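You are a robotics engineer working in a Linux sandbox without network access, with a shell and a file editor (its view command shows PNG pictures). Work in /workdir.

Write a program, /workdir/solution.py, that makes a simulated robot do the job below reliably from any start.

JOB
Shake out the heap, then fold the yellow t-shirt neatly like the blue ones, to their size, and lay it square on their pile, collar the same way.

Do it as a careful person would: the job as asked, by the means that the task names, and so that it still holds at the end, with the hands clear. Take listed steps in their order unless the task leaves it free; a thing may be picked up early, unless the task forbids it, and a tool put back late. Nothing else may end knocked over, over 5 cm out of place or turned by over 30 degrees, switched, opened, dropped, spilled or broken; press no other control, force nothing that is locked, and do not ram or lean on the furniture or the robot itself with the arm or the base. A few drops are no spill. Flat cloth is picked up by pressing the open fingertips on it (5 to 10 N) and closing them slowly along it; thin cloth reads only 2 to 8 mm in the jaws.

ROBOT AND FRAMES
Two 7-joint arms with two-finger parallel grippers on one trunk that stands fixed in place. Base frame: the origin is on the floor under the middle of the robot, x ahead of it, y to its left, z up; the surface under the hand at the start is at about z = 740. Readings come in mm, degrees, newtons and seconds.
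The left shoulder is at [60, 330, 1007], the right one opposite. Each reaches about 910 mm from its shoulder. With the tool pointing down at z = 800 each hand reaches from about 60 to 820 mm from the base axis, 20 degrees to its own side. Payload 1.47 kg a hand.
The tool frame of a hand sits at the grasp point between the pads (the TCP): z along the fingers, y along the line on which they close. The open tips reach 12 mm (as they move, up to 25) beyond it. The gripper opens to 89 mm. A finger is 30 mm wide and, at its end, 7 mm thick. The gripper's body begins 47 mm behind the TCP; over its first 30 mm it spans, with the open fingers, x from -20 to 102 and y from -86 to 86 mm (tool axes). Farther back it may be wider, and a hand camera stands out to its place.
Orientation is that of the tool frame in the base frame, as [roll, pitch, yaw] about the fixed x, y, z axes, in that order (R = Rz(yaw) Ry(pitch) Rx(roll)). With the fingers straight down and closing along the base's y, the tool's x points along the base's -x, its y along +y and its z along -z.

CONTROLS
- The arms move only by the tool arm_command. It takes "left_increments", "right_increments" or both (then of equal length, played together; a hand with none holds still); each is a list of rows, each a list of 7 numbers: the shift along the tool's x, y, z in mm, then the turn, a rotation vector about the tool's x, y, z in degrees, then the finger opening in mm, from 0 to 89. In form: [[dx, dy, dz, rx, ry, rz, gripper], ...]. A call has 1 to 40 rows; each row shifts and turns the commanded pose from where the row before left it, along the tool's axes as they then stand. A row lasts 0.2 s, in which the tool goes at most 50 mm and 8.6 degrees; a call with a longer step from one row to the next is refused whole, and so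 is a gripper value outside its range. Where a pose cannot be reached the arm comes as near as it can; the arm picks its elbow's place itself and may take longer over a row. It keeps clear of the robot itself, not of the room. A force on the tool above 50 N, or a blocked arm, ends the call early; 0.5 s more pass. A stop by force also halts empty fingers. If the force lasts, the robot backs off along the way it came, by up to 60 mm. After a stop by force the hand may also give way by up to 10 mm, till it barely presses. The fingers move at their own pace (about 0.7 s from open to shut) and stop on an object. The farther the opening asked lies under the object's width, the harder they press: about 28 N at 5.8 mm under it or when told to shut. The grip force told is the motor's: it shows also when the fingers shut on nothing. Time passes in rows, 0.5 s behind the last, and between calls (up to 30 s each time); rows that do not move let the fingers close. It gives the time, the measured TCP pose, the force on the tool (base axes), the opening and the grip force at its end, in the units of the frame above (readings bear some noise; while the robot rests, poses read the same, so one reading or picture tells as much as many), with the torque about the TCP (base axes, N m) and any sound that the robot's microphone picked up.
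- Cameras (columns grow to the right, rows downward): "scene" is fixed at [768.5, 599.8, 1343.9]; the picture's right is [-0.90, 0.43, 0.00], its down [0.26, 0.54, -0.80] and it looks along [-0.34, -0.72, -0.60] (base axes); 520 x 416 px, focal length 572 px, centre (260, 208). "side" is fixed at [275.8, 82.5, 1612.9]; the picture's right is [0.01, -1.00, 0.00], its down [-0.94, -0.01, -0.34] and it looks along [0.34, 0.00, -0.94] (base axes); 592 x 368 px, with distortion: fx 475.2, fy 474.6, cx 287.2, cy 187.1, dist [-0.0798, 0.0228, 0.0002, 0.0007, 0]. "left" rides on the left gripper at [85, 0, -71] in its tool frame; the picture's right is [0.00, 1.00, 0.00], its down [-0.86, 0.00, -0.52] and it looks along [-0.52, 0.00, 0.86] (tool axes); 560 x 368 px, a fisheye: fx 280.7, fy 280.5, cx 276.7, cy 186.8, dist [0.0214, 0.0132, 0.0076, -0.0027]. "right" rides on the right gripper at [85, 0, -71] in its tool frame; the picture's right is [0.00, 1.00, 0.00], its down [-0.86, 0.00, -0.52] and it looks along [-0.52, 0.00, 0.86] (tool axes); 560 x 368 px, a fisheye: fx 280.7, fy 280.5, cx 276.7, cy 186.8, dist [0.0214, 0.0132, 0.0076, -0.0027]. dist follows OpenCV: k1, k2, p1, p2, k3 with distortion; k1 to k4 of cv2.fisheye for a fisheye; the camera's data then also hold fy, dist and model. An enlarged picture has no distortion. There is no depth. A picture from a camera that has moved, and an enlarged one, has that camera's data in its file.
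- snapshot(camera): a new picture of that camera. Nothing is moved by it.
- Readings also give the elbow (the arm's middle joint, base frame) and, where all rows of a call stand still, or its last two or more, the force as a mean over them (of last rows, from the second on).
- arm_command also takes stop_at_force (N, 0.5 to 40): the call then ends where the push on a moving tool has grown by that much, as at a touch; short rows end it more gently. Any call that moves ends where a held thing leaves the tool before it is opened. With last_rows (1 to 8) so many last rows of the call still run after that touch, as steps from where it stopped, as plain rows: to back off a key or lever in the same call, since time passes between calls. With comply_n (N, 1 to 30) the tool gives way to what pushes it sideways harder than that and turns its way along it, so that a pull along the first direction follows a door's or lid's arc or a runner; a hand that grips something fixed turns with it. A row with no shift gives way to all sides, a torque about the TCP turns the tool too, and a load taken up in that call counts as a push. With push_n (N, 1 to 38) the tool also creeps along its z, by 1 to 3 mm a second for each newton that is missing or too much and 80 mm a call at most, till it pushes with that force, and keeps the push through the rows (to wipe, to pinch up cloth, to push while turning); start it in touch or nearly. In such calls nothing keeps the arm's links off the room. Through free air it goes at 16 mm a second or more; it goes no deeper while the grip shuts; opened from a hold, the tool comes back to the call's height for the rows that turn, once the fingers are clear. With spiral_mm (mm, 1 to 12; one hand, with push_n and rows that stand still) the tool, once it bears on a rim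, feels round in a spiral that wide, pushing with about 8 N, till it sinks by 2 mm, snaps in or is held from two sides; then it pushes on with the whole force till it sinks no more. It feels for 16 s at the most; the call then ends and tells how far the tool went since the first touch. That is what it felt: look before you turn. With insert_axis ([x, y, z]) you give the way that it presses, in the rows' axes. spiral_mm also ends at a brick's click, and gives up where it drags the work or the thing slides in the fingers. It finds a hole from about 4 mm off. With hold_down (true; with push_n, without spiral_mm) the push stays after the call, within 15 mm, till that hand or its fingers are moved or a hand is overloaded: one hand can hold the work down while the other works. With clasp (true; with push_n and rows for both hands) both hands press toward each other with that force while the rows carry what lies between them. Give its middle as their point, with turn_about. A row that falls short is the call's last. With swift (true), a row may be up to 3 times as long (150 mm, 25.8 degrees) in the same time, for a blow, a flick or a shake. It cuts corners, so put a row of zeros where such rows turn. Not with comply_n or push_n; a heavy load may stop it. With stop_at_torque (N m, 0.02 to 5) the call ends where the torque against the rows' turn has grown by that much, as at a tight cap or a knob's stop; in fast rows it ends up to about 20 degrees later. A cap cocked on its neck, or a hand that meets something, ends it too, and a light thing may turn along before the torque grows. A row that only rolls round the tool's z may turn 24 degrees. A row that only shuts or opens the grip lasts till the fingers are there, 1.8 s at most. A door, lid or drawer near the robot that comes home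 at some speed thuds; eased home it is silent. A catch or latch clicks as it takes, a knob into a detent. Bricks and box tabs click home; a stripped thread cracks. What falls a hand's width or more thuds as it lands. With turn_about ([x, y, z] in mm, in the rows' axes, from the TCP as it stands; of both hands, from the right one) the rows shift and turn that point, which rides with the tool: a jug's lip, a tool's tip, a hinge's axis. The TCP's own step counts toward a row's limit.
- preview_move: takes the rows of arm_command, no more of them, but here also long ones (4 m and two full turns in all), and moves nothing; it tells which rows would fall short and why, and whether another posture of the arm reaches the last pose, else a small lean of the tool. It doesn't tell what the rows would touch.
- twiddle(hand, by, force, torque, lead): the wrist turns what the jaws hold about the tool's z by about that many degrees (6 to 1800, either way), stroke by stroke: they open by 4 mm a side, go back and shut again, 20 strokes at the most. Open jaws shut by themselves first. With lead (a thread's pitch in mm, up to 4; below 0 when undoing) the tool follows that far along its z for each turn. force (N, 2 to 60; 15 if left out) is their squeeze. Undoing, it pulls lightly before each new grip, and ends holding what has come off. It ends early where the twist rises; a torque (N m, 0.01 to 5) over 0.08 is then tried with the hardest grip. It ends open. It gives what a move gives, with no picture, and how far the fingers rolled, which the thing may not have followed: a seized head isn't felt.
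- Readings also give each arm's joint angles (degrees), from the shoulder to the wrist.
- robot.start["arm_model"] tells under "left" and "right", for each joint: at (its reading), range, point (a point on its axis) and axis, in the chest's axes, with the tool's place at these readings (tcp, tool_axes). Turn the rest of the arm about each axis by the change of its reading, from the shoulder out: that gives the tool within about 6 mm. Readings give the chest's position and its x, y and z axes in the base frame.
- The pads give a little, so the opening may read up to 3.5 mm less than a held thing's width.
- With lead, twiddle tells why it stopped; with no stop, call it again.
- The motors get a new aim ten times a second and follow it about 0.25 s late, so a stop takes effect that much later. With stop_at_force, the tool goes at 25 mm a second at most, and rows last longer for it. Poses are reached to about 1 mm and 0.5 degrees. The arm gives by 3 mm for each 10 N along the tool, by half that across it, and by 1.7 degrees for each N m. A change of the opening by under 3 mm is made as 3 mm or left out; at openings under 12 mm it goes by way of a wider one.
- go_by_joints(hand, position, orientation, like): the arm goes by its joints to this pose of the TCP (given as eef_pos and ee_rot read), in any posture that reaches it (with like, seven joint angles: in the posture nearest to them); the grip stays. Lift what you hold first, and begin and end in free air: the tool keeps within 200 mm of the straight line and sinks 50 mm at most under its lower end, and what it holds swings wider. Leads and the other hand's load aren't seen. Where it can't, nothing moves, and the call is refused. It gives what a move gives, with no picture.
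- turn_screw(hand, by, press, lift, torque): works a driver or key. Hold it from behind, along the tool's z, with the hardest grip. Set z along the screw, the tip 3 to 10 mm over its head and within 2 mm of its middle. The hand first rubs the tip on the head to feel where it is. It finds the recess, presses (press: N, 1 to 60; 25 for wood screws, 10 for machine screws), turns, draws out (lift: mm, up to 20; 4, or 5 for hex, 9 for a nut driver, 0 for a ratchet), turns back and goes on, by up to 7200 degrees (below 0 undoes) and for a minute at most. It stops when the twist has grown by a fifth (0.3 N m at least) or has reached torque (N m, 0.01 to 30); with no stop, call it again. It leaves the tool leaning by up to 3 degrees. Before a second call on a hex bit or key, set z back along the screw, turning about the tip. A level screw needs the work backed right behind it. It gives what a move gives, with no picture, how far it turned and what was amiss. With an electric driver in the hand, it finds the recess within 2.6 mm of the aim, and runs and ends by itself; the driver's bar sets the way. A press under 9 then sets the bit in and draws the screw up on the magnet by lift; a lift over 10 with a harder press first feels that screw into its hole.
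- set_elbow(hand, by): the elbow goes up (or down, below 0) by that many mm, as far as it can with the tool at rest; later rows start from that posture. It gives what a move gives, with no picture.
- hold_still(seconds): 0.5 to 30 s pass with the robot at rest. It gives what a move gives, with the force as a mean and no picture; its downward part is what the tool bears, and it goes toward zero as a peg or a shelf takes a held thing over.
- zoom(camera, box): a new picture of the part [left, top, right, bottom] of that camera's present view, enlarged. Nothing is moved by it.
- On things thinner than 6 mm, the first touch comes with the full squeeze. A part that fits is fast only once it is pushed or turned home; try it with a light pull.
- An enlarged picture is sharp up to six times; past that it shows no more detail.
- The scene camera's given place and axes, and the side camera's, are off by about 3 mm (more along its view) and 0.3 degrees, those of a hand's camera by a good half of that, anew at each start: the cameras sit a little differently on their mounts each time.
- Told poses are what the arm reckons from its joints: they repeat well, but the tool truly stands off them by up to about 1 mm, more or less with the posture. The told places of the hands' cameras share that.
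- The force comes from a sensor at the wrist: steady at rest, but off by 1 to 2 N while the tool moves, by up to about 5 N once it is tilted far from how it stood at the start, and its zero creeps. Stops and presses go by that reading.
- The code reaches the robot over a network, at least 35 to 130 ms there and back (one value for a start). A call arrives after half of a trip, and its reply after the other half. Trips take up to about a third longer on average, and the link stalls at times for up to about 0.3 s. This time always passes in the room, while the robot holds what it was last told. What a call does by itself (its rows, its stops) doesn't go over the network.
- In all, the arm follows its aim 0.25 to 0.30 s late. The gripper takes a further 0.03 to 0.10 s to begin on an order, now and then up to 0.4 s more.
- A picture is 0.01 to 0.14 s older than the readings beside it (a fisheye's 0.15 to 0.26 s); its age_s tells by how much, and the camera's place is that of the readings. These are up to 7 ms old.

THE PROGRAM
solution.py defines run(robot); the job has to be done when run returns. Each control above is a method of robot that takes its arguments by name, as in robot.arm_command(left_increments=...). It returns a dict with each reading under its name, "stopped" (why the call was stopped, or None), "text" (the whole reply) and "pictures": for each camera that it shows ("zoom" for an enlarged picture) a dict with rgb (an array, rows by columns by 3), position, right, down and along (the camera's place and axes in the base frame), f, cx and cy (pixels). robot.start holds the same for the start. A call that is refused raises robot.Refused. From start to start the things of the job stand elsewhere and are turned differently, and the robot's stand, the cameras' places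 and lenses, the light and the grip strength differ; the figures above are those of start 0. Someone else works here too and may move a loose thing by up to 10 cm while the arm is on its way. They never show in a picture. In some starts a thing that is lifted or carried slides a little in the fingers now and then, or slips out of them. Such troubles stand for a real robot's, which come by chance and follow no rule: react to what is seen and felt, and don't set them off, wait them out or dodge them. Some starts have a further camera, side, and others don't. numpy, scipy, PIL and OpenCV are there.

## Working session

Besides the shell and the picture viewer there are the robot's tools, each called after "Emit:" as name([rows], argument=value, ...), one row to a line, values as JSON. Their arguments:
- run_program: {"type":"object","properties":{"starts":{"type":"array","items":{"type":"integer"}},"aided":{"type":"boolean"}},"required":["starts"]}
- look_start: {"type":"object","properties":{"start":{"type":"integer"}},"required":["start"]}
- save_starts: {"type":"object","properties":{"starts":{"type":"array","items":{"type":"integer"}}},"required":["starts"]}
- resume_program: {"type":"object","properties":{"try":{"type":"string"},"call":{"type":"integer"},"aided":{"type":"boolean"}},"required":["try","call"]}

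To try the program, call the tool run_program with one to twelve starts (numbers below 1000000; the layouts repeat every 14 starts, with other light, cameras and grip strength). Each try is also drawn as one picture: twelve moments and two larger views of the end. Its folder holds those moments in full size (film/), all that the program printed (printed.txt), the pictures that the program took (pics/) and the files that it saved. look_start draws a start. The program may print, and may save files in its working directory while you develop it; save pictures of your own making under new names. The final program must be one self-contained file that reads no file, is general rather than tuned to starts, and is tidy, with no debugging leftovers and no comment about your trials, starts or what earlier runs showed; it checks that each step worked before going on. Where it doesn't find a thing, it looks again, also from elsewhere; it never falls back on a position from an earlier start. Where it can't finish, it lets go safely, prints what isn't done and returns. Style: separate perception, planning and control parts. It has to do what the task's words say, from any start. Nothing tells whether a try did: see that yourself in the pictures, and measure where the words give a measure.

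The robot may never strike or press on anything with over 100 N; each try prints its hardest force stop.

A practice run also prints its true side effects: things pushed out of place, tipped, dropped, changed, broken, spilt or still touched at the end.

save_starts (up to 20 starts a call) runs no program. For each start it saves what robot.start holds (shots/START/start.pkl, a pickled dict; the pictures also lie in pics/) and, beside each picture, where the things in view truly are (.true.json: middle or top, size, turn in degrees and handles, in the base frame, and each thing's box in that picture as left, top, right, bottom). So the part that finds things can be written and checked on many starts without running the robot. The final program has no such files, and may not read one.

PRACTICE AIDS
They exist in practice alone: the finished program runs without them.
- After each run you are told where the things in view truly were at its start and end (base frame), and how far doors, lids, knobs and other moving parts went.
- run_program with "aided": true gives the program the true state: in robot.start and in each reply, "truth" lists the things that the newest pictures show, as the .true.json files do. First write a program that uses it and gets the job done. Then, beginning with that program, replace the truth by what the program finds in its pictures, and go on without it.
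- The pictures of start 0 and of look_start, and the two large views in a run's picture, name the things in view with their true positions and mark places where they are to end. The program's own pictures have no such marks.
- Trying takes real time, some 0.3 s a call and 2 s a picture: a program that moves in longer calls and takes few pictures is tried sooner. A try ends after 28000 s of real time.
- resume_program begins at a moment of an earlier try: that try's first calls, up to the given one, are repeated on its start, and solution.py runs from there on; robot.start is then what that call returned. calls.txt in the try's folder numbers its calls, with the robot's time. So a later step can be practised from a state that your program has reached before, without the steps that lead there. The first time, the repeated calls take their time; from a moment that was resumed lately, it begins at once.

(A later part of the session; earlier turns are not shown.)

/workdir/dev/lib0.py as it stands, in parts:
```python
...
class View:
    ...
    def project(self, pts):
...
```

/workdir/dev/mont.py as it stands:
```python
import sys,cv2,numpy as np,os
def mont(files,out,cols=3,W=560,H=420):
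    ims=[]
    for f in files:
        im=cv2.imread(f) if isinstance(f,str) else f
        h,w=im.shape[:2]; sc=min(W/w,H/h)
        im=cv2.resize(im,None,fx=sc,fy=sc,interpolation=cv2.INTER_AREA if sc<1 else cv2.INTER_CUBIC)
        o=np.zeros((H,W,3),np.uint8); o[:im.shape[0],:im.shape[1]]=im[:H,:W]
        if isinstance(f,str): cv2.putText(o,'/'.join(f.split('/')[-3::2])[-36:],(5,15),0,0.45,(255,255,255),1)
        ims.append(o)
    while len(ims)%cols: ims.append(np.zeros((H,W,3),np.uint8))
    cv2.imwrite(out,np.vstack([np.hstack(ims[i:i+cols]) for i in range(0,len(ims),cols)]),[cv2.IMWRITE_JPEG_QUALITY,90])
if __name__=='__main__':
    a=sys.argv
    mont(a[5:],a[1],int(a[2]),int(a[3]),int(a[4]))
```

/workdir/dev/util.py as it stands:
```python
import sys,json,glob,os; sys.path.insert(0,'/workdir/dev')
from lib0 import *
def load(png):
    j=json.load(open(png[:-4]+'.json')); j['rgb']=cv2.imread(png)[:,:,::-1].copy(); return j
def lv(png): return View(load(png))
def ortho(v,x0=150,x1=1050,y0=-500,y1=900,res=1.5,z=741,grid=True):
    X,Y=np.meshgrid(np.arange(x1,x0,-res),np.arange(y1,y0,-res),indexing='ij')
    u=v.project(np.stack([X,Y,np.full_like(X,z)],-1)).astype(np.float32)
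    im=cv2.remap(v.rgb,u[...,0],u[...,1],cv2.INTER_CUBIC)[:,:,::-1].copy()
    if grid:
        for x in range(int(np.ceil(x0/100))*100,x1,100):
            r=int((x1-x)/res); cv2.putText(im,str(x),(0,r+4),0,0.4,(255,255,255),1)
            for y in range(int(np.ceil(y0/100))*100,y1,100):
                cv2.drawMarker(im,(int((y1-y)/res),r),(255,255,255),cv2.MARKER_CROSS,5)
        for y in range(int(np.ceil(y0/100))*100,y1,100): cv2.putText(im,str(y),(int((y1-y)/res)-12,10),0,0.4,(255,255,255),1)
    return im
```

View /workdir/tmp/a.jpg

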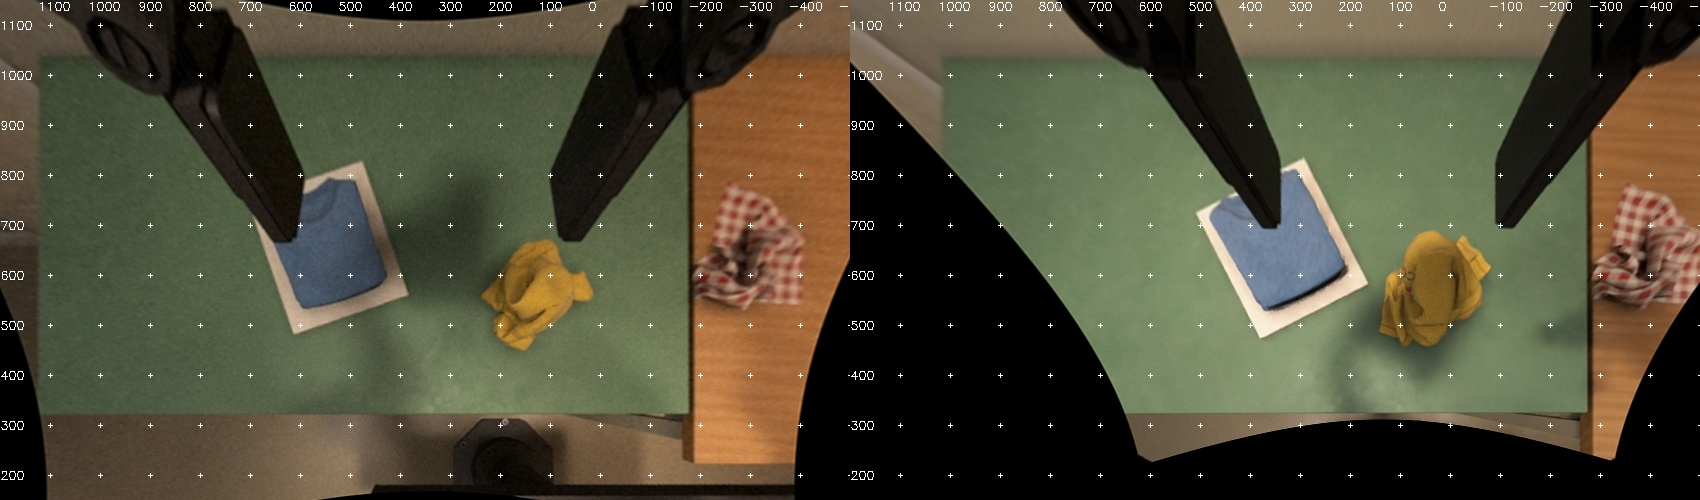

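Emit:
run_program(starts=[0,1,4], aided=true)

```text
start 0: the program ran to its end; ended at 50 s after 32 calls; force stops 0; side effects: cook tee is still touched; picture: runs/004_start0/film.png
truly, at the start (base frame, mm): yellow t-shirt middle [554.0, 148.0, 775.0], its own corners (two of the hem, then the upper outer ends) [[562.0, 192.0, 741.0], [582.0, 142.0, 742.0], [564.0, 33.0, 741.0], [497.0, 188.0, 741.0]], the middle of its top edge [554.0, 119.0, 796.0], 18% lying open; napkin middle [619.0, -275.0, 753.0], its own corners [[577.0, -242.0, 741.0], [625.0, -181.0, 743.0], [789.0, -252.0, 741.0], [544.0, -397.0, 741.0]], 41% lying open; folded blue t-shirt middle [651.0, 537.0, 779.0], turned -70.0 degrees; folded blue t-shirt middle [660.0, 546.0, 758.0], turned -72.0 degrees; white laundry board middle [655.0, 543.0, 744.0], turned -71.0 degrees
truly, at the end (base frame, mm): yellow t-shirt middle [522.0, 467.0, 987.0], its own corners (two of the hem, then the upper outer ends) [[555.0, 530.0, 1121.0], [574.0, 487.0, 986.0], [535.0, 394.0, 800.0], [443.0, 504.0, 890.0]], the middle of its top edge [521.0, 472.0, 841.0], 11% lying open; folded blue t-shirt middle [651.0, 537.0, 779.0], turned -70.0 degrees
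, 96.6, -55.1]
     right [520.0, -142.6, 1200.5] [-179.8, -19.8, 70.0] F [0.1, 0.2, -0.2] gap 0.4 0.1 [32.4, -2.5, -17.4, 85.9, 15.6, 85.3, -54.9]
     {'name': 'yellow t-shirt', 'centre': [510.0, 391.0, 987.0], 'corners': [[426.0, 377.0, 826.0], [567.0, 321.0, 885.0], [581.0, 395.0, 1067.0], [419.0, 466.0, 920.0]], 'top_z': 1193.0, 'own_corners': [[554.0, 444.0, 1123.0], [555.0, 411.0, 982.0], [551.0, 347.0, 796.0], [425.0, 455.0, 900.0]], 'lies_open': 0.12, 'neck': [493.0, 404.0, 842.0]}
   real 8.5 07:48:04
[w290] t=47.4 stop=None
     left [520.5, 407.5, 1200.1] [180.0, -20.1, -70.1] F [-0.2, 0.7, -1.4] gap 3.3 27.8 [90.0, -37.3, -72.4, 79.7, -19.7, 98.7, -58.0]
     right [519.8, -171.2, 1199.3] [-180.0, -20.3, 69.9] F [0.4, 0.3, 0.4] gap 0.4 0.0 [30.8, -4.6, -18.9, 88.2, 15.7, 85.3, -57.9]
     {'name': 'yellow t-shirt', 'centre': [512.0, 422.0, 988.0], 'corners': [[425.0, 418.0, 828.0], [569.0, 357.0, 885.0], [584.0, 425.0, 1068.0], [422.0, 499.0, 921.0]], 'top_z': 1193.0, 'own_corners': [[556.0, 472.0, 1123.0], [559.0, 442.0, 984.0], [553.0, 384.0, 797.0], [428.0, 489.0, 901.0]], 'lies_open': 0.11, 'neck': [495.0, 438.0, 844.0]}
   real 8.0 07:48:12
[w320] t=48.4 stop=None
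     left [520.0, 438.0, 1199.8] [-180.0, -20.0, -69.7] F [-0.1, 0.4, -1.0] gap 3.3 28.0 [90.4, -38.1, -74.6, 76.7, -20.8, 100.7, -60.7]
     right [520.1, -202.5, 1200.7] [180.0, -19.8, 70.1] F [0.4, -0.2, -0.1] gap 0.4 0.0 [28.9, -5.0, -20.7, 87.9, 15.7, 87.4, -61.4]
     {'name': 'yellow t-shirt', 'centre': [511.0, 454.0, 988.0], 'corners': [[424.0, 449.0, 828.0], [557.0, 386.0, 953.0], [583.0, 456.0, 1068.0], [419.0, 527.0, 921.0]], 'top_z': 1193.0, 'own_corners': [[556.0, 502.0, 1123.0], [556.0, 473.0, 984.0], [549.0, 418.0, 796.0], [425.0, 517.0, 901.0]], 'lies_open': 0.11, 'neck': [493.0, 472.0, 844.0]}
   real 7.4 07:48:19
[w350] t=49.3 stop=None
     left [519.7, 468.3, 1199.8] [179.8, -20.1, -70.3] F [-0.2, 0.8, -0.8] gap 3.3 27.5 [92.6, -39.2, -77.8, 72.0, -22.0, 103.7, -64.2]
     right [520.3, -232.2, 1199.7] [180.0, -19.8, 70.1] F [0.3, 0.2, 0.2] gap 0.4 0.0 [27.2, -5.6, -22.5, 88.3, 15.8, 88.5, -64.8]
     {'name': 'yellow t-shirt', 'centre': [509.0, 486.0, 988.0], 'corners': [[423.0, 477.0, 828.0], [554.0, 417.0, 952.0], [582.0, 486.0, 1068.0], [418.0, 562.0, 923.0]], 'top_z': 1193.0, 'own_corners': [[557.0, 532.0, 1123.0], [555.0, 503.0, 984.0], [543.0, 449.0, 795.0], [424.0, 552.0, 903.0]], 'lies_open': 0.11, 'neck': [490.0, 504.0, 844.0]}
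   real 6.2 07:48:25

start 1: the program ran to its end; ended at 42 s after 30 calls; force stops 0; side effects: cook tee is still touched; picture: runs/004_start1/film.png
truly, at the start (base frame, mm): yellow t-shirt middle [558.0, 44.0, 772.0], its own corners (two of the hem, then the upper outer ends) [[479.0, 40.0, 741.0], [551.0, 49.0, 741.0], [607.0, -54.0, 741.0], [503.0, 121.0, 741.0]], the middle of its top edge [642.0, 22.0, 745.0], 20% lying open; folded blue t-shirt middle [610.0, 383.0, 779.0], turned -75.0 degrees; napkin middle [620.0, -375.0, 753.0], its own corners [[577.0, -342.0, 741.0], [625.0, -281.0, 743.0], [789.0, -352.0, 741.0], [544.0, -497.0, 741.0]], 41% lying open; folded blue t-shirt middle [620.0, 395.0, 758.0], turned -78.0 degrees; white laundry board middle [614.0, 388.0, 744.0], turned -76.0 degrees
truly, at the end (base frame, mm): yellow t-shirt middle [532.0, 9.0, 1138.0], its own corners (two of the hem, then the upper outer ends) [[568.0, 56.0, 1101.0], [517.0, 309.0, 1183.0], [543.0, 122.0, 930.0], [513.0, -289.0, 1188.0]], the middle of its top edge [541.0, -110.0, 1021.0], 15% lying open; folded blue t-shirt middle [610.0, 383.0, 779.0], turned -75.0 degrees
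8, -114.7, 1199.8] [179.9, -20.5, 69.8] F [-0.1, -0.1, -0.2] gap 2.4 25.0 [93.1, -6.2, -70.2, 86.1, 9.2, 82.0, -47.7]
     {'name': 'yellow t-shirt', 'centre': [533.0, 24.0, 1058.0], 'corners': [[461.0, -40.0, 1073.0], [512.0, -136.0, 1197.0], [604.0, 92.0, 990.0], [518.0, 152.0, 1181.0]], 'top_z': 1230.0, 'own_corners': [[604.0, 92.0, 990.0], [518.0, 152.0, 1181.0], [527.0, 144.0, 875.0], [514.0, -130.0, 1188.0]], 'lies_open': 0.17, 'neck': [533.0, -78.0, 970.0]}
   real 34.3 07:48:24
[w230] t=39.8 stop=None
     left [519.9, 244.9, 1200.4] [-179.8, -20.2, -69.9] F [0.2, -0.1, -0.5] gap 2.4 25.0 [27.7, -6.2, -24.5, 88.8, 15.9, 88.5, -66.0]
     right [520.1, -215.9, 1200.2] [-179.8, -19.8, 70.0] F [0.0, 0.4, -0.5] gap 2.4 24.9 [86.5, -17.7, -66.4, 88.5, -0.9, 86.0, -50.7]
     {'name': 'yellow t-shirt', 'centre': [528.0, 17.0, 1094.0], 'corners': [[517.0, 253.0, 1182.0], [512.0, -237.0, 1198.0], [512.0, -237.0, 1198.0], [518.0, 253.0, 1195.0]], 'top_z': 1228.0, 'own_corners': [[549.0, 69.0, 1027.0], [517.0, 253.0, 1182.0], [548.0, 134.0, 882.0], [514.0, -232.0, 1188.0]], 'lies_open': 0.18, 'neck': [542.0, -111.0, 980.0]}
   real 20.3 07:48:44
[w260] t=40.5 stop=None
     left [520.2, 273.3, 1198.3] [179.9, -19.8, -70.2] F [0.3, -1.5, -0.3] gap 2.4 24.2 [25.9, -5.7, -26.5, 88.1, 16.2, 90.4, -69.8]
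     right [520.1, -244.3, 1199.2] [-179.8, -19.7, 70.2] F [-0.4, 2.1, 0.0] gap 2.4 24.8 [84.5, -19.6, -66.4, 88.7, -2.2, 87.2, -52.9]
     {'name': 'yellow t-shirt', 'centre': [529.0, 13.0, 1118.0], 'corners': [[512.0, -266.0, 1197.0], [512.0, -266.0, 1197.0], [518.0, 281.0, 1193.0], [517.0, 282.0, 1181.0]], 'top_z': 1240.0, 'own_corners': [[598.0, 56.0, 1074.0], [517.0, 282.0, 1181.0], [521.0, 126.0, 900.0], [514.0, -260.0, 1188.0]], 'lies_open': 0.2, 'neck': [519.0, -115.0, 994.0]}
   real 6.2 07:48:50
[w290] t=41.3 stop=None
     left [519.6, 300.6, 1200.1] [-179.7, -20.0, -70.4] F [0.3, -6.4, -0.4] gap 2.4 25.0 [24.3, -5.5, -28.4, 87.3, 16.5, 91.7, -73.2]
     right [518.9, -272.8, 1200.0] [179.7, -20.3, 70.2] F [0.0, 6.6, -0.2] gap 2.4 24.5 [82.8, -22.8, -65.7, 89.2, -4.6, 87.8, -54.0]
     {'name': 'yellow t-shirt', 'centre': [532.0, 10.0, 1137.0], 'corners': [[517.0, 309.0, 1183.0], [511.0, -294.0, 1197.0], [511.0, -294.0, 1197.0], [517.0, 309.0, 1183.0]], 'top_z': 1236.0, 'own_corners': [[576.0, 56.0, 1101.0], [517.0, 309.0, 1183.0], [541.0, 121.0, 929.0], [513.0, -289.0, 1188.0]], 'lies_open': 0.15, 'neck': [555.0, -105.0, 1022.0]}
   real 6.3 07:48:57

start 4: the program ran to its end; ended at 42 s after 32 calls; force stops 1, the hardest at 50 N; side effects: none; picture: runs/004_start4/film.png
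truly, at the start (base frame, mm): yellow t-shirt middle [552.0, 26.0, 772.0], its own corners (two of the hem, then the upper outer ends) [[631.0, 31.0, 741.0], [559.0, 22.0, 741.0], [503.0, 124.0, 741.0], [607.0, -51.0, 741.0]], the middle of its top edge [468.0, 48.0, 745.0], 20% lying open; napkin middle [620.0, -375.0, 753.0], its own corners [[577.0, -342.0, 741.0], [625.0, -281.0, 743.0], [789.0, -352.0, 741.0], [544.0, -497.0, 741.0]], 41% lying open; folded blue t-shirt middle [562.0, 430.0, 779.0], turned -116.0 degrees; folded blue t-shirt middle [571.0, 434.0, 758.0], turned -118.0 degrees; white laundry board middle [569.0, 431.0, 744.0], turned -117.0 degrees
truly, at the end (base frame, mm): yellow t-shirt middle [499.0, 142.0, 763.0], its own corners (two of the hem, then the upper outer ends) [[555.0, 135.0, 750.0], [518.0, 106.0, 754.0], [518.0, 233.0, 741.0], [575.0, 176.0, 741.0]], the middle of its top edge [502.0, 133.0, 742.0], 21% lying open; folded blue t-shirt middle [562.0, 430.0, 779.0], turned -116.0 degrees
 88.9, 13.5, 88.5, -65.6]
     right [520.3, -264.0, 1199.6] [-179.9, -20.3, 69.8] F [-0.1, 0.1, -0.1] gap 0.0 19.0 [90.9, -28.7, -66.8, 88.6, -11.6, 88.7, -47.5]
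     {'name': 'yellow t-shirt', 'centre': [499.0, 142.0, 763.0], 'corners': [[388.0, 150.0, 743.0], [541.0, 45.0, 748.0], [607.0, 171.0, 760.0], [518.0, 246.0, 742.0]], 'top_z': 813.0, 'own_corners': [[555.0, 135.0, 750.0], [518.0, 106.0, 754.0], [518.0, 233.0, 741.0], [575.0, 176.0, 741.0]], 'lies_open': 0.21, 'neck': [502.0, 133.0, 742.0]}
   real 2.3 07:46:55
[w290] t=39.6 stop=None
     left [520.1, 286.5, 1200.5] [179.7, -20.0, -70.2] F [0.5, 0.2, -0.2] gap 0.0 19.0 [41.6, -6.4, -42.4, 87.2, 14.7, 91.2, -70.0]
     right [519.9, -295.3, 1199.4] [-179.8, -19.9, 70.1] F [0.2, -0.1, -0.3] gap 0.0 18.9 [89.4, -30.0, -67.6, 87.5, -12.6, 90.7, -50.4]
     {'name': 'yellow t-shirt', 'centre': [499.0, 142.0, 763.0], 'corners': [[388.0, 150.0, 743.0], [541.0, 45.0, 748.0], [607.0, 171.0, 760.0], [518.0, 246.0, 742.0]], 'top_z': 813.0, 'own_corners': [[555.0, 135.0, 750.0], [518.0, 106.0, 754.0], [518.0, 233.0, 741.0], [575.0, 176.0, 741.0]], 'lies_open': 0.21, 'neck': [502.0, 133.0, 742.0]}
   real 1.5 07:46:56
[w320] t=40.5 stop=None
     left [519.8, 315.6, 1199.1] [-179.9, -19.8, -69.9] F [0.3, 0.1, -0.3] gap 0.0 18.7 [39.8, -6.4, -44.2, 87.0, 14.6, 91.8, -73.1]
     right [520.4, -323.4, 1200.6] [-179.9, -19.8, 69.9] F [0.3, 0.3, 0.0] gap 0.0 18.7 [88.4, -30.8, -68.9, 86.0, -13.3, 92.4, -52.8]
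     {'name': 'yellow t-shirt', 'centre': [499.0, 142.0, 763.0], 'corners': [[388.0, 150.0, 743.0], [541.0, 45.0, 748.0], [607.0, 171.0, 760.0], [518.0, 246.0, 742.0]], 'top_z': 813.0, 'own_corners': [[555.0, 135.0, 750.0], [518.0, 106.0, 754.0], [518.0, 233.0, 741.0], [575.0, 176.0, 741.0]], 'lies_open': 0.21, 'neck': [502.0, 133.0, 742.0]}
   real 1.2 07:46:58
[w350] t=41.5 stop=None
     left [520.3, 346.1, 1200.4] [-179.7, -20.2, -70.2] F [0.3, 0.3, -0.2] gap 0.0 18.6 [37.8, -4.7, -47.2, 85.2, 16.3, 93.8, -77.9]
     right [520.1, -354.5, 1200.4] [179.8, -20.3, 69.9] F [0.0, 0.0, -0.3] gap 0.0 18.7 [87.8, -33.5, -69.4, 84.8, -15.4, 94.0, -54.6]
     {'name': 'yellow t-shirt', 'centre': [499.0, 142.0, 763.0], 'corners': [[388.0, 150.0, 743.0], [541.0, 45.0, 748.0], [607.0, 171.0, 760.0], [518.0, 246.0, 742.0]], 'top_z': 813.0, 'own_corners': [[555.0, 135.0, 750.0], [518.0, 106.0, 754.0], [518.0, 233.0, 741.0], [575.0, 176.0, 741.0]], 'lies_open': 0.21, 'neck': [502.0, 133.0, 742.0]}
   real 1.6 07:46:59
```

```bash
cd /workdir; cat > dev/brief.py <<'E'
import sys,re
for f in sys.argv[1:]:
    print('==',f)
    out=''
    for l in open(f):
        l=l.strip()
        if l.startswith('['): out=l
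        elif l.startswith('left') or l.startswith('right'):
            m=re.match(r'(\w)\w+ (\[.*?\]) (\[.*?\]) F (\[.*?\]) gap (\S+) (\S+)',l); out+=f' {m[1]}{[round(x) for x in eval(m[2])]} F{m[4]} g{m[5]}'.replace(', ',',')
        elif l.startswith('{'):
            d=eval(l); out+=' '+str([[int(x) for x in p] for p in d['own_corners']+[d['neck']]]).replace(' ','')
        elif l.startswith('real'):
            if not re.match(r'\[(start|turned|w3|w29)',out): print(out,l)
E
python3 dev/brief.py runs/004_start*/printed.txt; cd runs/004_start1/pics; ls *.png | tr '\n' ' '; python3 /workdir/dev/mont.py /workdir/tmp/a.jpg 4 480 330 $(ls *.png | grep -v ^000)
```

```text
== runs/004_start0/printed.txt
[shut] t=14.3 stop=None l[554,149,812] F[0.2,-0.2,0.2] g7.3 r[384,-116,1000] F[0.3,0.2,-0.1] g88.9 [[562,192,741],[582,141,742],[563,32,741],[497,188,741],[573,123,784]] real 84.9 07:43:11
[lift] t=18.1 stop=None l[518,118,1430] F[-0.1,1.3,-0.8] g6.8 r[384,-117,1000] F[0.4,0.3,0.1] g88.9 [[611,144,1223],[595,93,1267],[594,11,1353],[496,67,1235],[544,86,1443]] real 40.4 07:43:51
[shake] t=20.4 stop=None l[520,118,1430] F[0.0,1.5,-0.8] g6.8 r[384,-117,1000] F[0.1,0.7,0.0] g88.9 [[555,156,1211],[579,124,1256],[596,29,1340],[497,76,1229],[546,86,1443]] real 30.8 07:44:22
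[regrasp] t=29.4 stop=None l[520,118,1430] F[0.0,1.6,-0.8] g6.8 r[557,159,1227] F[0.0,0.0,-0.2] g1.1 [[590,191,1229],[604,146,1268],[596,33,1337],[549,132,1238],[546,86,1443]] real 103.1 07:46:05
[level] t=31.5 stop=None l[520,248,1200] F[-0.5,0.6,-0.8] g6.8 r[520,-13,1200] F[0.6,-0.1,0.0] g0.4 [[567,286,958],[569,234,995],[518,160,1066],[462,275,998],[529,208,1185]] real 30.4 07:46:36
[swapped] t=35.3 stop=None l[385,352,1000] F[0.2,0.9,-0.7] g88.9 r[520,120,1430] F[0.3,0.2,-0.2] g0.4 [[569,345,742],[562,272,741],[557,156,743],[470,273,741],[428,113,744]] real 19.2 07:46:55
[regrasp] t=40.2 stop=None l[564,268,799] F[-0.1,1.0,-0.5] g3.3 r[520,120,1430] F[0.3,0.4,-0.1] g0.4 [[571,346,742],[563,272,741],[557,155,744],[470,273,741],[428,113,743]] real 18.7 07:47:14
[level] t=43.5 stop=None l[518,250,1200] F[-0.2,0.4,-0.9] g3.3 r[520,-12,1200] F[0.1,0.3,-0.2] g0.4 [[549,319,1125],[563,286,988],[574,202,801],[430,308,896],[504,267,842]] real 25.1 07:47:39
[w230] t=45.6 stop=None l[521,347,1200] F[-0.1,0.5,-0.8] g3.3 r[519,-112,1200] F[0.4,0.1,-0.1] g0.4 [[553,414,1123],[560,378,984],[554,290,799],[422,404,898],[492,353,842]] real 16.3 07:47:55
[w260] t=46.5 stop=None l[520,378,1200] F[-0.4,0.8,-0.7] g3.3 r[520,-143,1200] F[0.1,0.2,-0.2] g0.4 [[554,444,1123],[555,411,982],[551,347,796],[425,455,900],[493,404,842]] real 8.5 07:48:04
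== runs/004_start1/printed.txt
[shut] t=9.4 stop=None l[558,44,813] F[0.0,-0.1,0.3] g11.2 r[385,-221,1000] F[-0.2,-0.7,0.3] g88.8 [[478,39,742],[551,49,741],[607,-54,741],[503,121,741],[642,22,745]] real 42.9 07:42:34
[lift] t=13.1 stop=None l[520,14,1429] F[0.7,0.3,0.5] g11.2 r[385,-221,1000] F[-0.3,-0.8,0.4] g88.8 [[514,-67,1298],[565,-21,1343],[567,-129,1369],[482,-19,1168],[591,-86,1316]] real 54.2 07:43:28
[shake] t=15.4 stop=None l[520,14,1429] F[0.4,0.5,0.0] g10.9 r[385,-221,1000] F[-0.2,-0.6,0.6] g88.8 [[508,-64,1294],[561,-22,1341],[551,-116,1352],[485,-21,1166],[600,-76,1310]] real 39.9 07:44:08
[regrasp] t=21.6 stop=None l[520,14,1429] F[0.6,0.3,-0.2] g10.9 r[488,-16,1182] F[-0.2,-0.5,0.6] g2.4 [[505,-63,1294],[560,-22,1341],[551,-117,1353],[488,-18,1162],[595,-76,1309]] real 99.1 07:45:47
[level] t=23.7 stop=None l[519,143,1200] F[1.1,-3.8,-0.2] g10.4 r[518,-114,1200] F[-0.7,3.7,-0.8] g2.4 [[522,22,1120],[498,95,1114],[561,16,1077],[512,-129,1189],[577,57,1047]] real 30.7 07:46:17
[swapped] t=28.0 stop=None l[386,250,1001] F[0.8,0.3,0.2] g88.8 r[521,11,1431] F[-0.2,-0.6,-0.6] g2.4 [[522,64,1129],[471,-29,978],[583,86,1001],[518,8,1411],[600,-3,1236]] real 39.8 07:46:57
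[regrasp] t=34.8 stop=None l[473,-34,996] F[0.9,0.5,0.1] g2.4 r[521,11,1430] F[-0.2,-0.6,-0.3] g2.4 [[497,73,1131],[477,-41,977],[561,117,1004],[518,7,1411],[582,4,1232]] real 52.2 07:47:49
[level] t=37.7 stop=None l[521,143,1199] F[0.3,0.4,-0.2] g2.4 r[520,-115,1200] F[-0.1,-0.1,-0.2] g2.4 [[604,92,990],[518,152,1181],[527,144,875],[514,-130,1188],[533,-78,970]] real 34.3 07:48:24
[w230] t=39.8 stop=None l[520,245,1200] F[0.2,-0.1,-0.5] g2.4 r[520,-216,1200] F[0.0,0.4,-0.5] g2.4 [[549,69,1027],[517,253,1182],[548,134,882],[514,-232,1188],[542,-111,980]] real 20.3 07:48:44
[w260] t=40.5 stop=None l[520,273,1198] F[0.3,-1.5,-0.3] g2.4 r[520,-244,1199] F[-0.4,2.1,0.0] g2.4 [[598,56,1074],[517,282,1181],[521,126,900],[514,-260,1188],[519,-115,994]] real 6.2 07:48:50
== runs/004_start4/printed.txt
[shut] t=9.2 stop=None l[551,27,812] F[0.0,0.3,0.2] g11.5 r[384,-239,1000] F[0.1,-0.4,-0.1] g88.8 [[632,31,742],[559,22,741],[503,124,741],[607,-51,741],[467,49,745]] real 41.6 07:42:32
[lift] t=12.8 stop=None l[521,-4,1429] F[0.3,-0.1,-1.2] g11.5 r[384,-238,1000] F[-0.1,-0.4,0.1] g88.8 [[619,-36,1323],[573,-63,1373],[564,-23,1263],[635,-44,1251],[528,-73,1283]] real 46.2 07:43:19
[shake] t=15.1 stop=None l[519,-4,1432] F[0.1,0.4,-0.3] g11.1 r[384,-239,1000] F[0.0,-0.1,0.0] g88.8 [[605,-26,1312],[569,-59,1368],[553,-23,1261],[618,-10,1237],[523,-72,1282]] real 27.9 07:43:47
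[regrasp] t=21.4 stop=stopped in row 4 (right hand): the force on the tool passed its limit at 50 N (the readings are from after the stop); the commanded pose is now the measured one l[520,-4,1431] F[0.5,0.2,-0.8] g11.1 r[620,-5,1252] F[-0.1,-0.5,0.1] g0.0 [[595,30,1317],[582,-25,1365],[561,19,1265],[599,45,1232],[581,-20,1281]] real 114.9 07:45:41
[level] t=23.6 stop=None l[520,126,1199] F[0.1,0.3,-0.7] g11.1 r[520,-134,1201] F[-0.2,0.3,0.1] g0.0 [[567,122,1046],[534,92,1102],[516,186,1027],[595,158,979],[486,115,1020]] real 28.1 07:46:10
[swapped] t=27.4 stop=None l[385,230,1000] F[0.4,0.6,-0.1] g88.4 r[520,-3,1429] F[0.1,-0.2,0.1] g0.0 [[555,135,750],[518,106,754],[518,233,741],[575,176,741],[502,133,742]] real 17.9 07:46:27
[regrasp] t=31.8 stop=None l[520,228,798] F[0.1,0.4,-0.3] g0.0 r[520,-3,1429] F[0.1,-0.1,0.0] g0.0 [[555,135,750],[518,106,754],[518,233,741],[575,176,741],[502,133,742]] real 15.0 07:46:42
[level] t=35.2 stop=None l[520,126,1201] F[0.4,0.0,0.0] g0.0 r[520,-134,1200] F[-0.1,-0.1,-0.2] g0.0 [[555,135,750],[518,106,754],[518,233,741],[575,176,741],[502,133,742]] real 5.7 07:46:48
[w230] t=37.2 stop=None l[520,226,1198] F[0.2,0.1,0.0] g0.0 r[520,-233,1200] F[0.1,0.0,0.0] g0.0 [[555,135,750],[518,106,754],[518,233,741],[575,176,741],[502,133,742]] real 4.5 07:46:53
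[w260] t=38.7 stop=None l[520,255,1200] F[0.1,0.3,-0.3] g0.0 r[520,-264,1200] F[-0.1,0.1,-0.1] g0.0 [[555,135,750],[518,106,754],[518,233,741],[575,176,741],[502,133,742]] real 2.3 07:46:55
000_left.png 000_right.png 000_scene.png 000_side.png 009_right.png 010_left.png 012_right.png 015_right.png 019_left.png 020_right.png 023_left.png 025_left.png 028_side.png 029_scene.png 033_side.png 034_scene.png 035_left.png 036_right.png 
```

View /workdir/tmp/a.jpg

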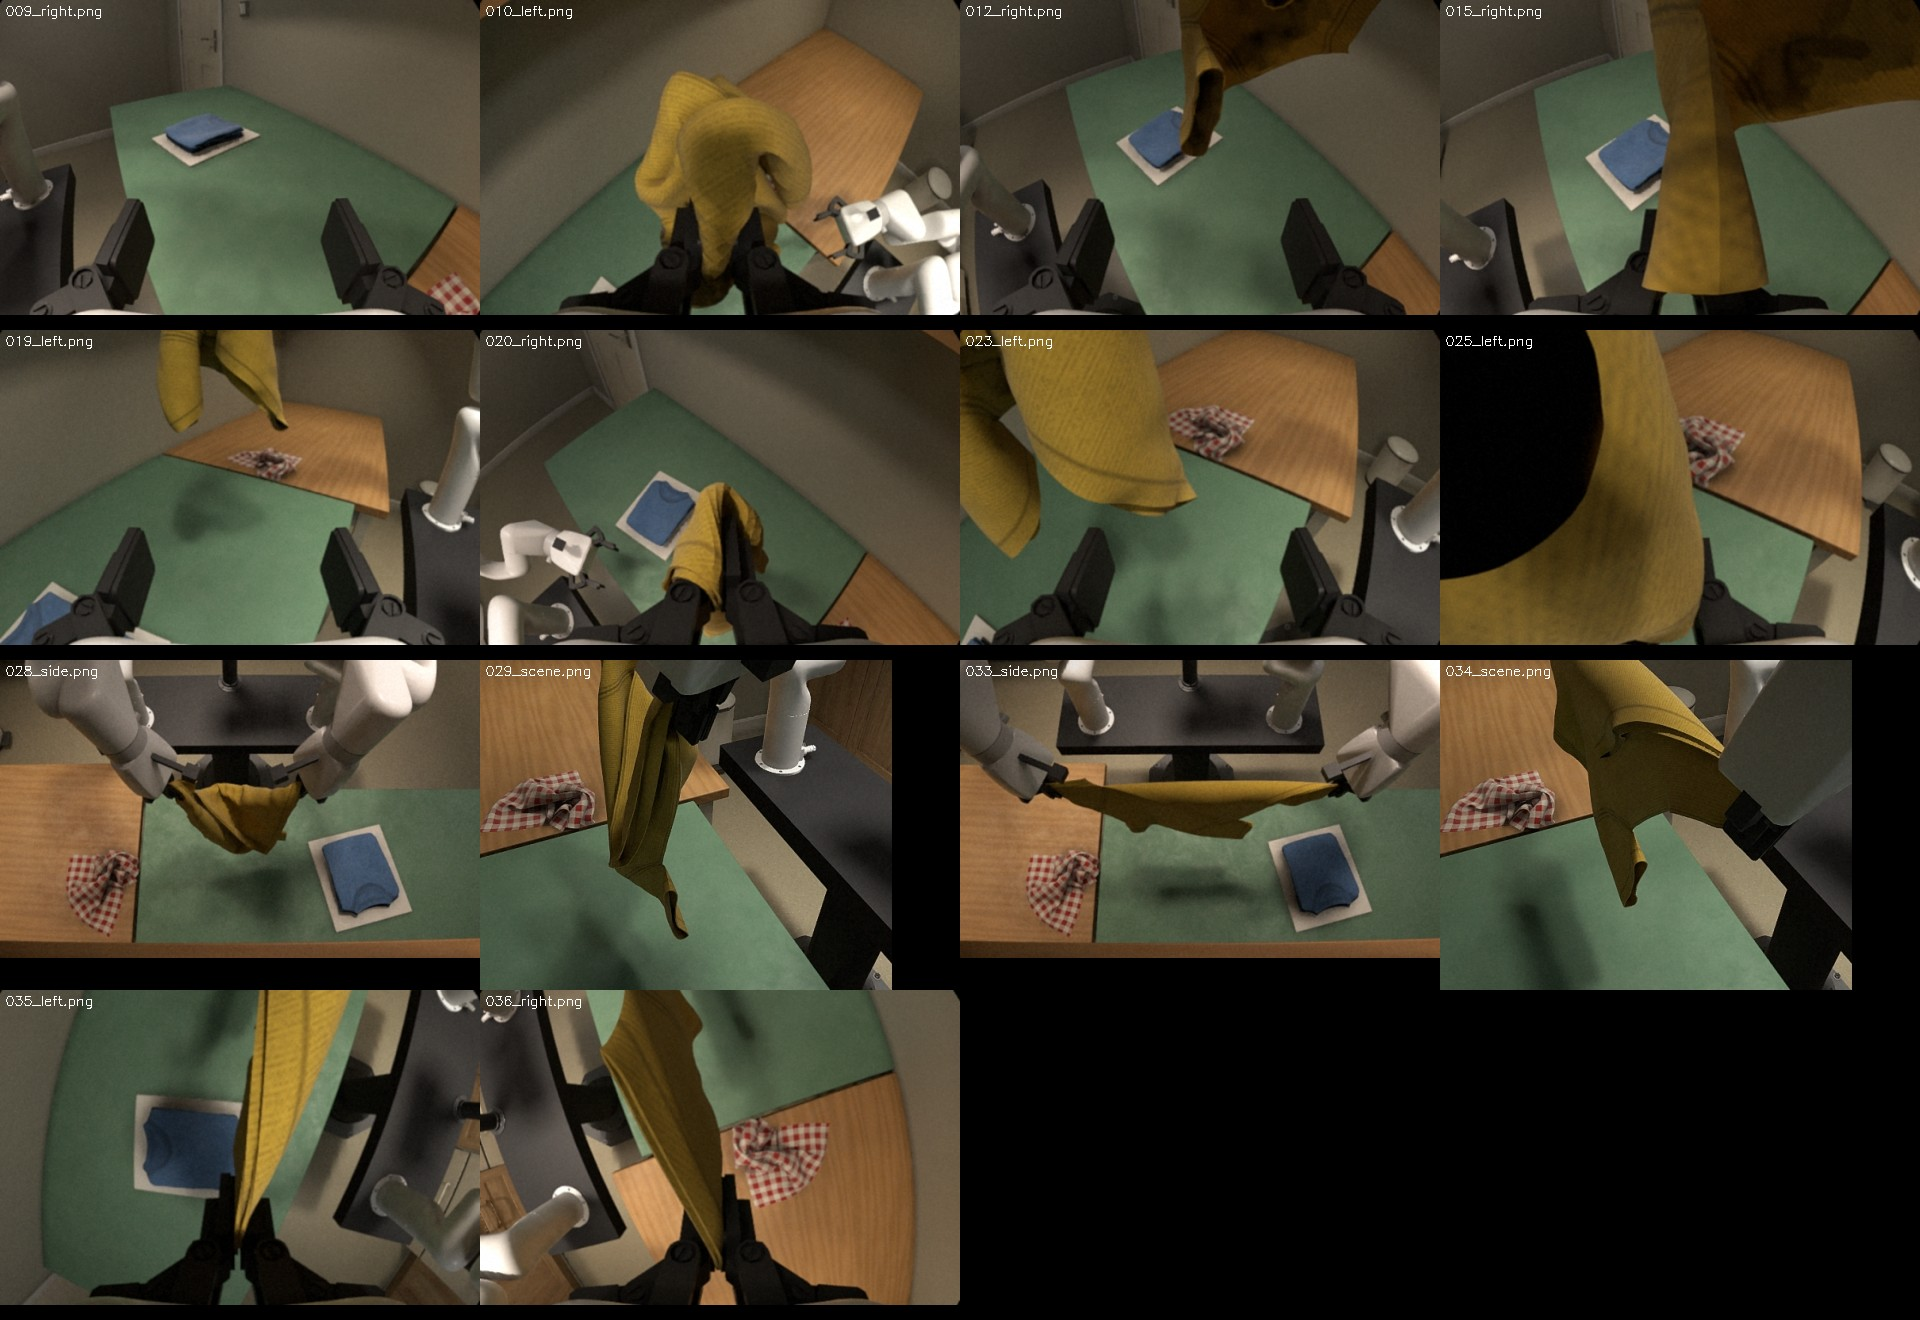

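```bash
cd /workdir; cat > tmp/col.py <<'E'
import sys; sys.path.insert(0,'dev')
from util import *
import pickle
np.set_printoptions(precision=2,suppress=True,linewidth=200)
for i in range(14):
    s=pickle.load(open(f'shots/{i}/start.pkl','rb'))
    th={t['name']:t for f in glob.glob(f'shots/{i}/pics/*.true.json') for t in json.load(open(f))['things']}
    for c in ['left','right']:
        v=View(s['pictures'][c]); im=cv2.GaussianBlur(v.rgb.astype(np.float32),(0,0),1)+4
        out=[]
        pts={'Y':th['yellow t-shirt']['centre'],'G':[420,250 if c=='left' else -100,740],'W':[450,-330,740]}
        if 'folded blue t-shirt' in th: pts['B']=np.array(th['folded blue t-shirt']['centre'])+[-30,-30,20]
        for k,p in pts.items():
            u=v.project(np.array(p,float)).astype(int)
            if not(6<u[0]<554 and 6<u[1]<360): out.append(k+' --'); continue
            q=im[u[1]-6:u[1]+7,u[0]-6:u[0]+7].reshape(-1,3)
            out.append(f"{k} rg{np.median(np.log(q[:,0]/q[:,1])):5.2f} gb{np.median(np.log(q[:,1]/q[:,2])):5.2f} G{np.median(q[:,1]):4.0f}")
        print(i,c[0],' | '.join(out))
E
python3 tmp/col.py
```

```text
0 l Y rg 0.53 gb 1.15 G  22 | G -- | W -- | B rg-0.13 gb-0.15 G  88
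0 r Y rg 0.28 gb 1.05 G  94 | G rg-0.14 gb 0.26 G 143 | W rg 0.36 gb 0.47 G 113 | B --
1 l Y rg 0.23 gb 0.98 G 125 | G rg-0.21 gb 0.26 G  95 | W -- | B rg-0.22 gb-0.21 G  88
1 r Y rg 0.29 gb 1.10 G  80 | G rg-0.16 gb 0.28 G 146 | W rg 0.34 gb 0.48 G 135 | B rg-0.12 gb-0.16 G 109
2 l Y rg 0.28 gb 1.01 G 100 | G rg-0.15 gb 0.29 G  86 | W --
2 r Y rg 0.32 gb 1.06 G  94 | G rg-0.12 gb 0.30 G 124 | W rg 0.41 gb 0.50 G  90
3 l Y rg 0.27 gb 1.00 G 104 | G rg-0.17 gb 0.27 G  83 | W -- | B rg-0.17 gb-0.19 G  87
3 r Y rg 0.29 gb 1.06 G 110 | G rg-0.15 gb 0.31 G 125 | W rg 0.39 gb 0.51 G  96 | B --
4 l Y rg 0.21 gb 0.91 G 111 | G rg-0.19 gb 0.23 G 123 | W rg 0.33 gb 0.47 G 105 | B rg-0.20 gb-0.20 G 128
4 r Y rg 0.25 gb 1.02 G 149 | G rg-0.16 gb 0.30 G 124 | W rg 0.35 gb 0.50 G  96 | B --
5 l Y rg 0.26 gb 1.00 G 114 | G rg-0.18 gb 0.28 G 126 | W -- | B rg-0.15 gb-0.15 G 119
5 r Y rg 0.28 gb 1.05 G 110 | G rg-0.15 gb 0.30 G 141 | W rg 0.34 gb 0.47 G 124 | B --
6 l Y rg 0.26 gb 0.98 G  89 | G rg-0.15 gb 0.25 G 111 | W -- | B rg-0.15 gb-0.20 G  96
6 r Y rg 0.37 gb 1.00 G  58 | G -- | W -- | B --
7 l Y rg 0.23 gb 0.99 G 130 | G rg-0.18 gb 0.27 G 106 | W rg 0.36 gb 0.52 G 102 | B rg-0.20 gb-0.18 G 104
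7 r Y rg 0.30 gb 1.06 G 137 | G rg-0.11 gb 0.33 G 125 | W rg 0.41 gb 0.54 G 102 | B --
8 l Y rg 0.24 gb 0.98 G 105 | G rg-0.17 gb 0.27 G 113 | W -- | B rg-0.18 gb-0.17 G 113
8 r Y rg 0.28 gb 1.04 G  91 | G rg-0.14 gb 0.25 G 131 | W rg 0.37 gb 0.47 G  80 | B --
9 l Y rg 0.22 gb 0.98 G 136 | G rg-0.20 gb 0.26 G  94 | W -- | B rg-0.21 gb-0.18 G  99
9 r Y rg 0.27 gb 1.06 G 116 | G rg-0.16 gb 0.29 G 145 | W rg 0.35 gb 0.50 G 110 | B --
10 l Y rg 0.29 gb 0.96 G  95 | G rg-0.10 gb 0.27 G 139 | W rg 0.39 gb 0.50 G 102 | B rg-0.13 gb-0.15 G 137
10 r Y rg 0.27 gb 1.08 G  59 | G rg-0.14 gb 0.28 G 161 | W rg 0.36 gb 0.47 G 120 | B rg-0.09 gb-0.12 G 168
11 l Y rg 0.32 gb 1.04 G  86 | G rg-0.10 gb 0.28 G  97 | W -- | B rg-0.15 gb-0.19 G  66
11 r Y rg 0.30 gb 1.03 G 113 | G rg-0.14 gb 0.29 G 123 | W rg 0.41 gb 0.50 G  84 | B rg-0.12 gb-0.17 G  94
12 l Y rg 0.27 gb 0.96 G 122 | G rg-0.16 gb 0.23 G  96 | W -- | B rg-0.18 gb-0.20 G  89
12 r Y rg 0.32 gb 1.01 G  97 | G rg-0.11 gb 0.25 G 130 | W rg 0.39 gb 0.46 G 130 | B --
13 l Y rg 0.31 gb 1.02 G 114 | G rg-0.12 gb 0.29 G 110 | W rg 0.41 gb 0.54 G 114 | B rg-0.14 gb-0.18 G  93
13 r Y rg 0.39 gb 1.13 G  90 | G rg-0.06 gb 0.34 G 150 | W rg 0.43 gb 0.54 G 143 | B --
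```

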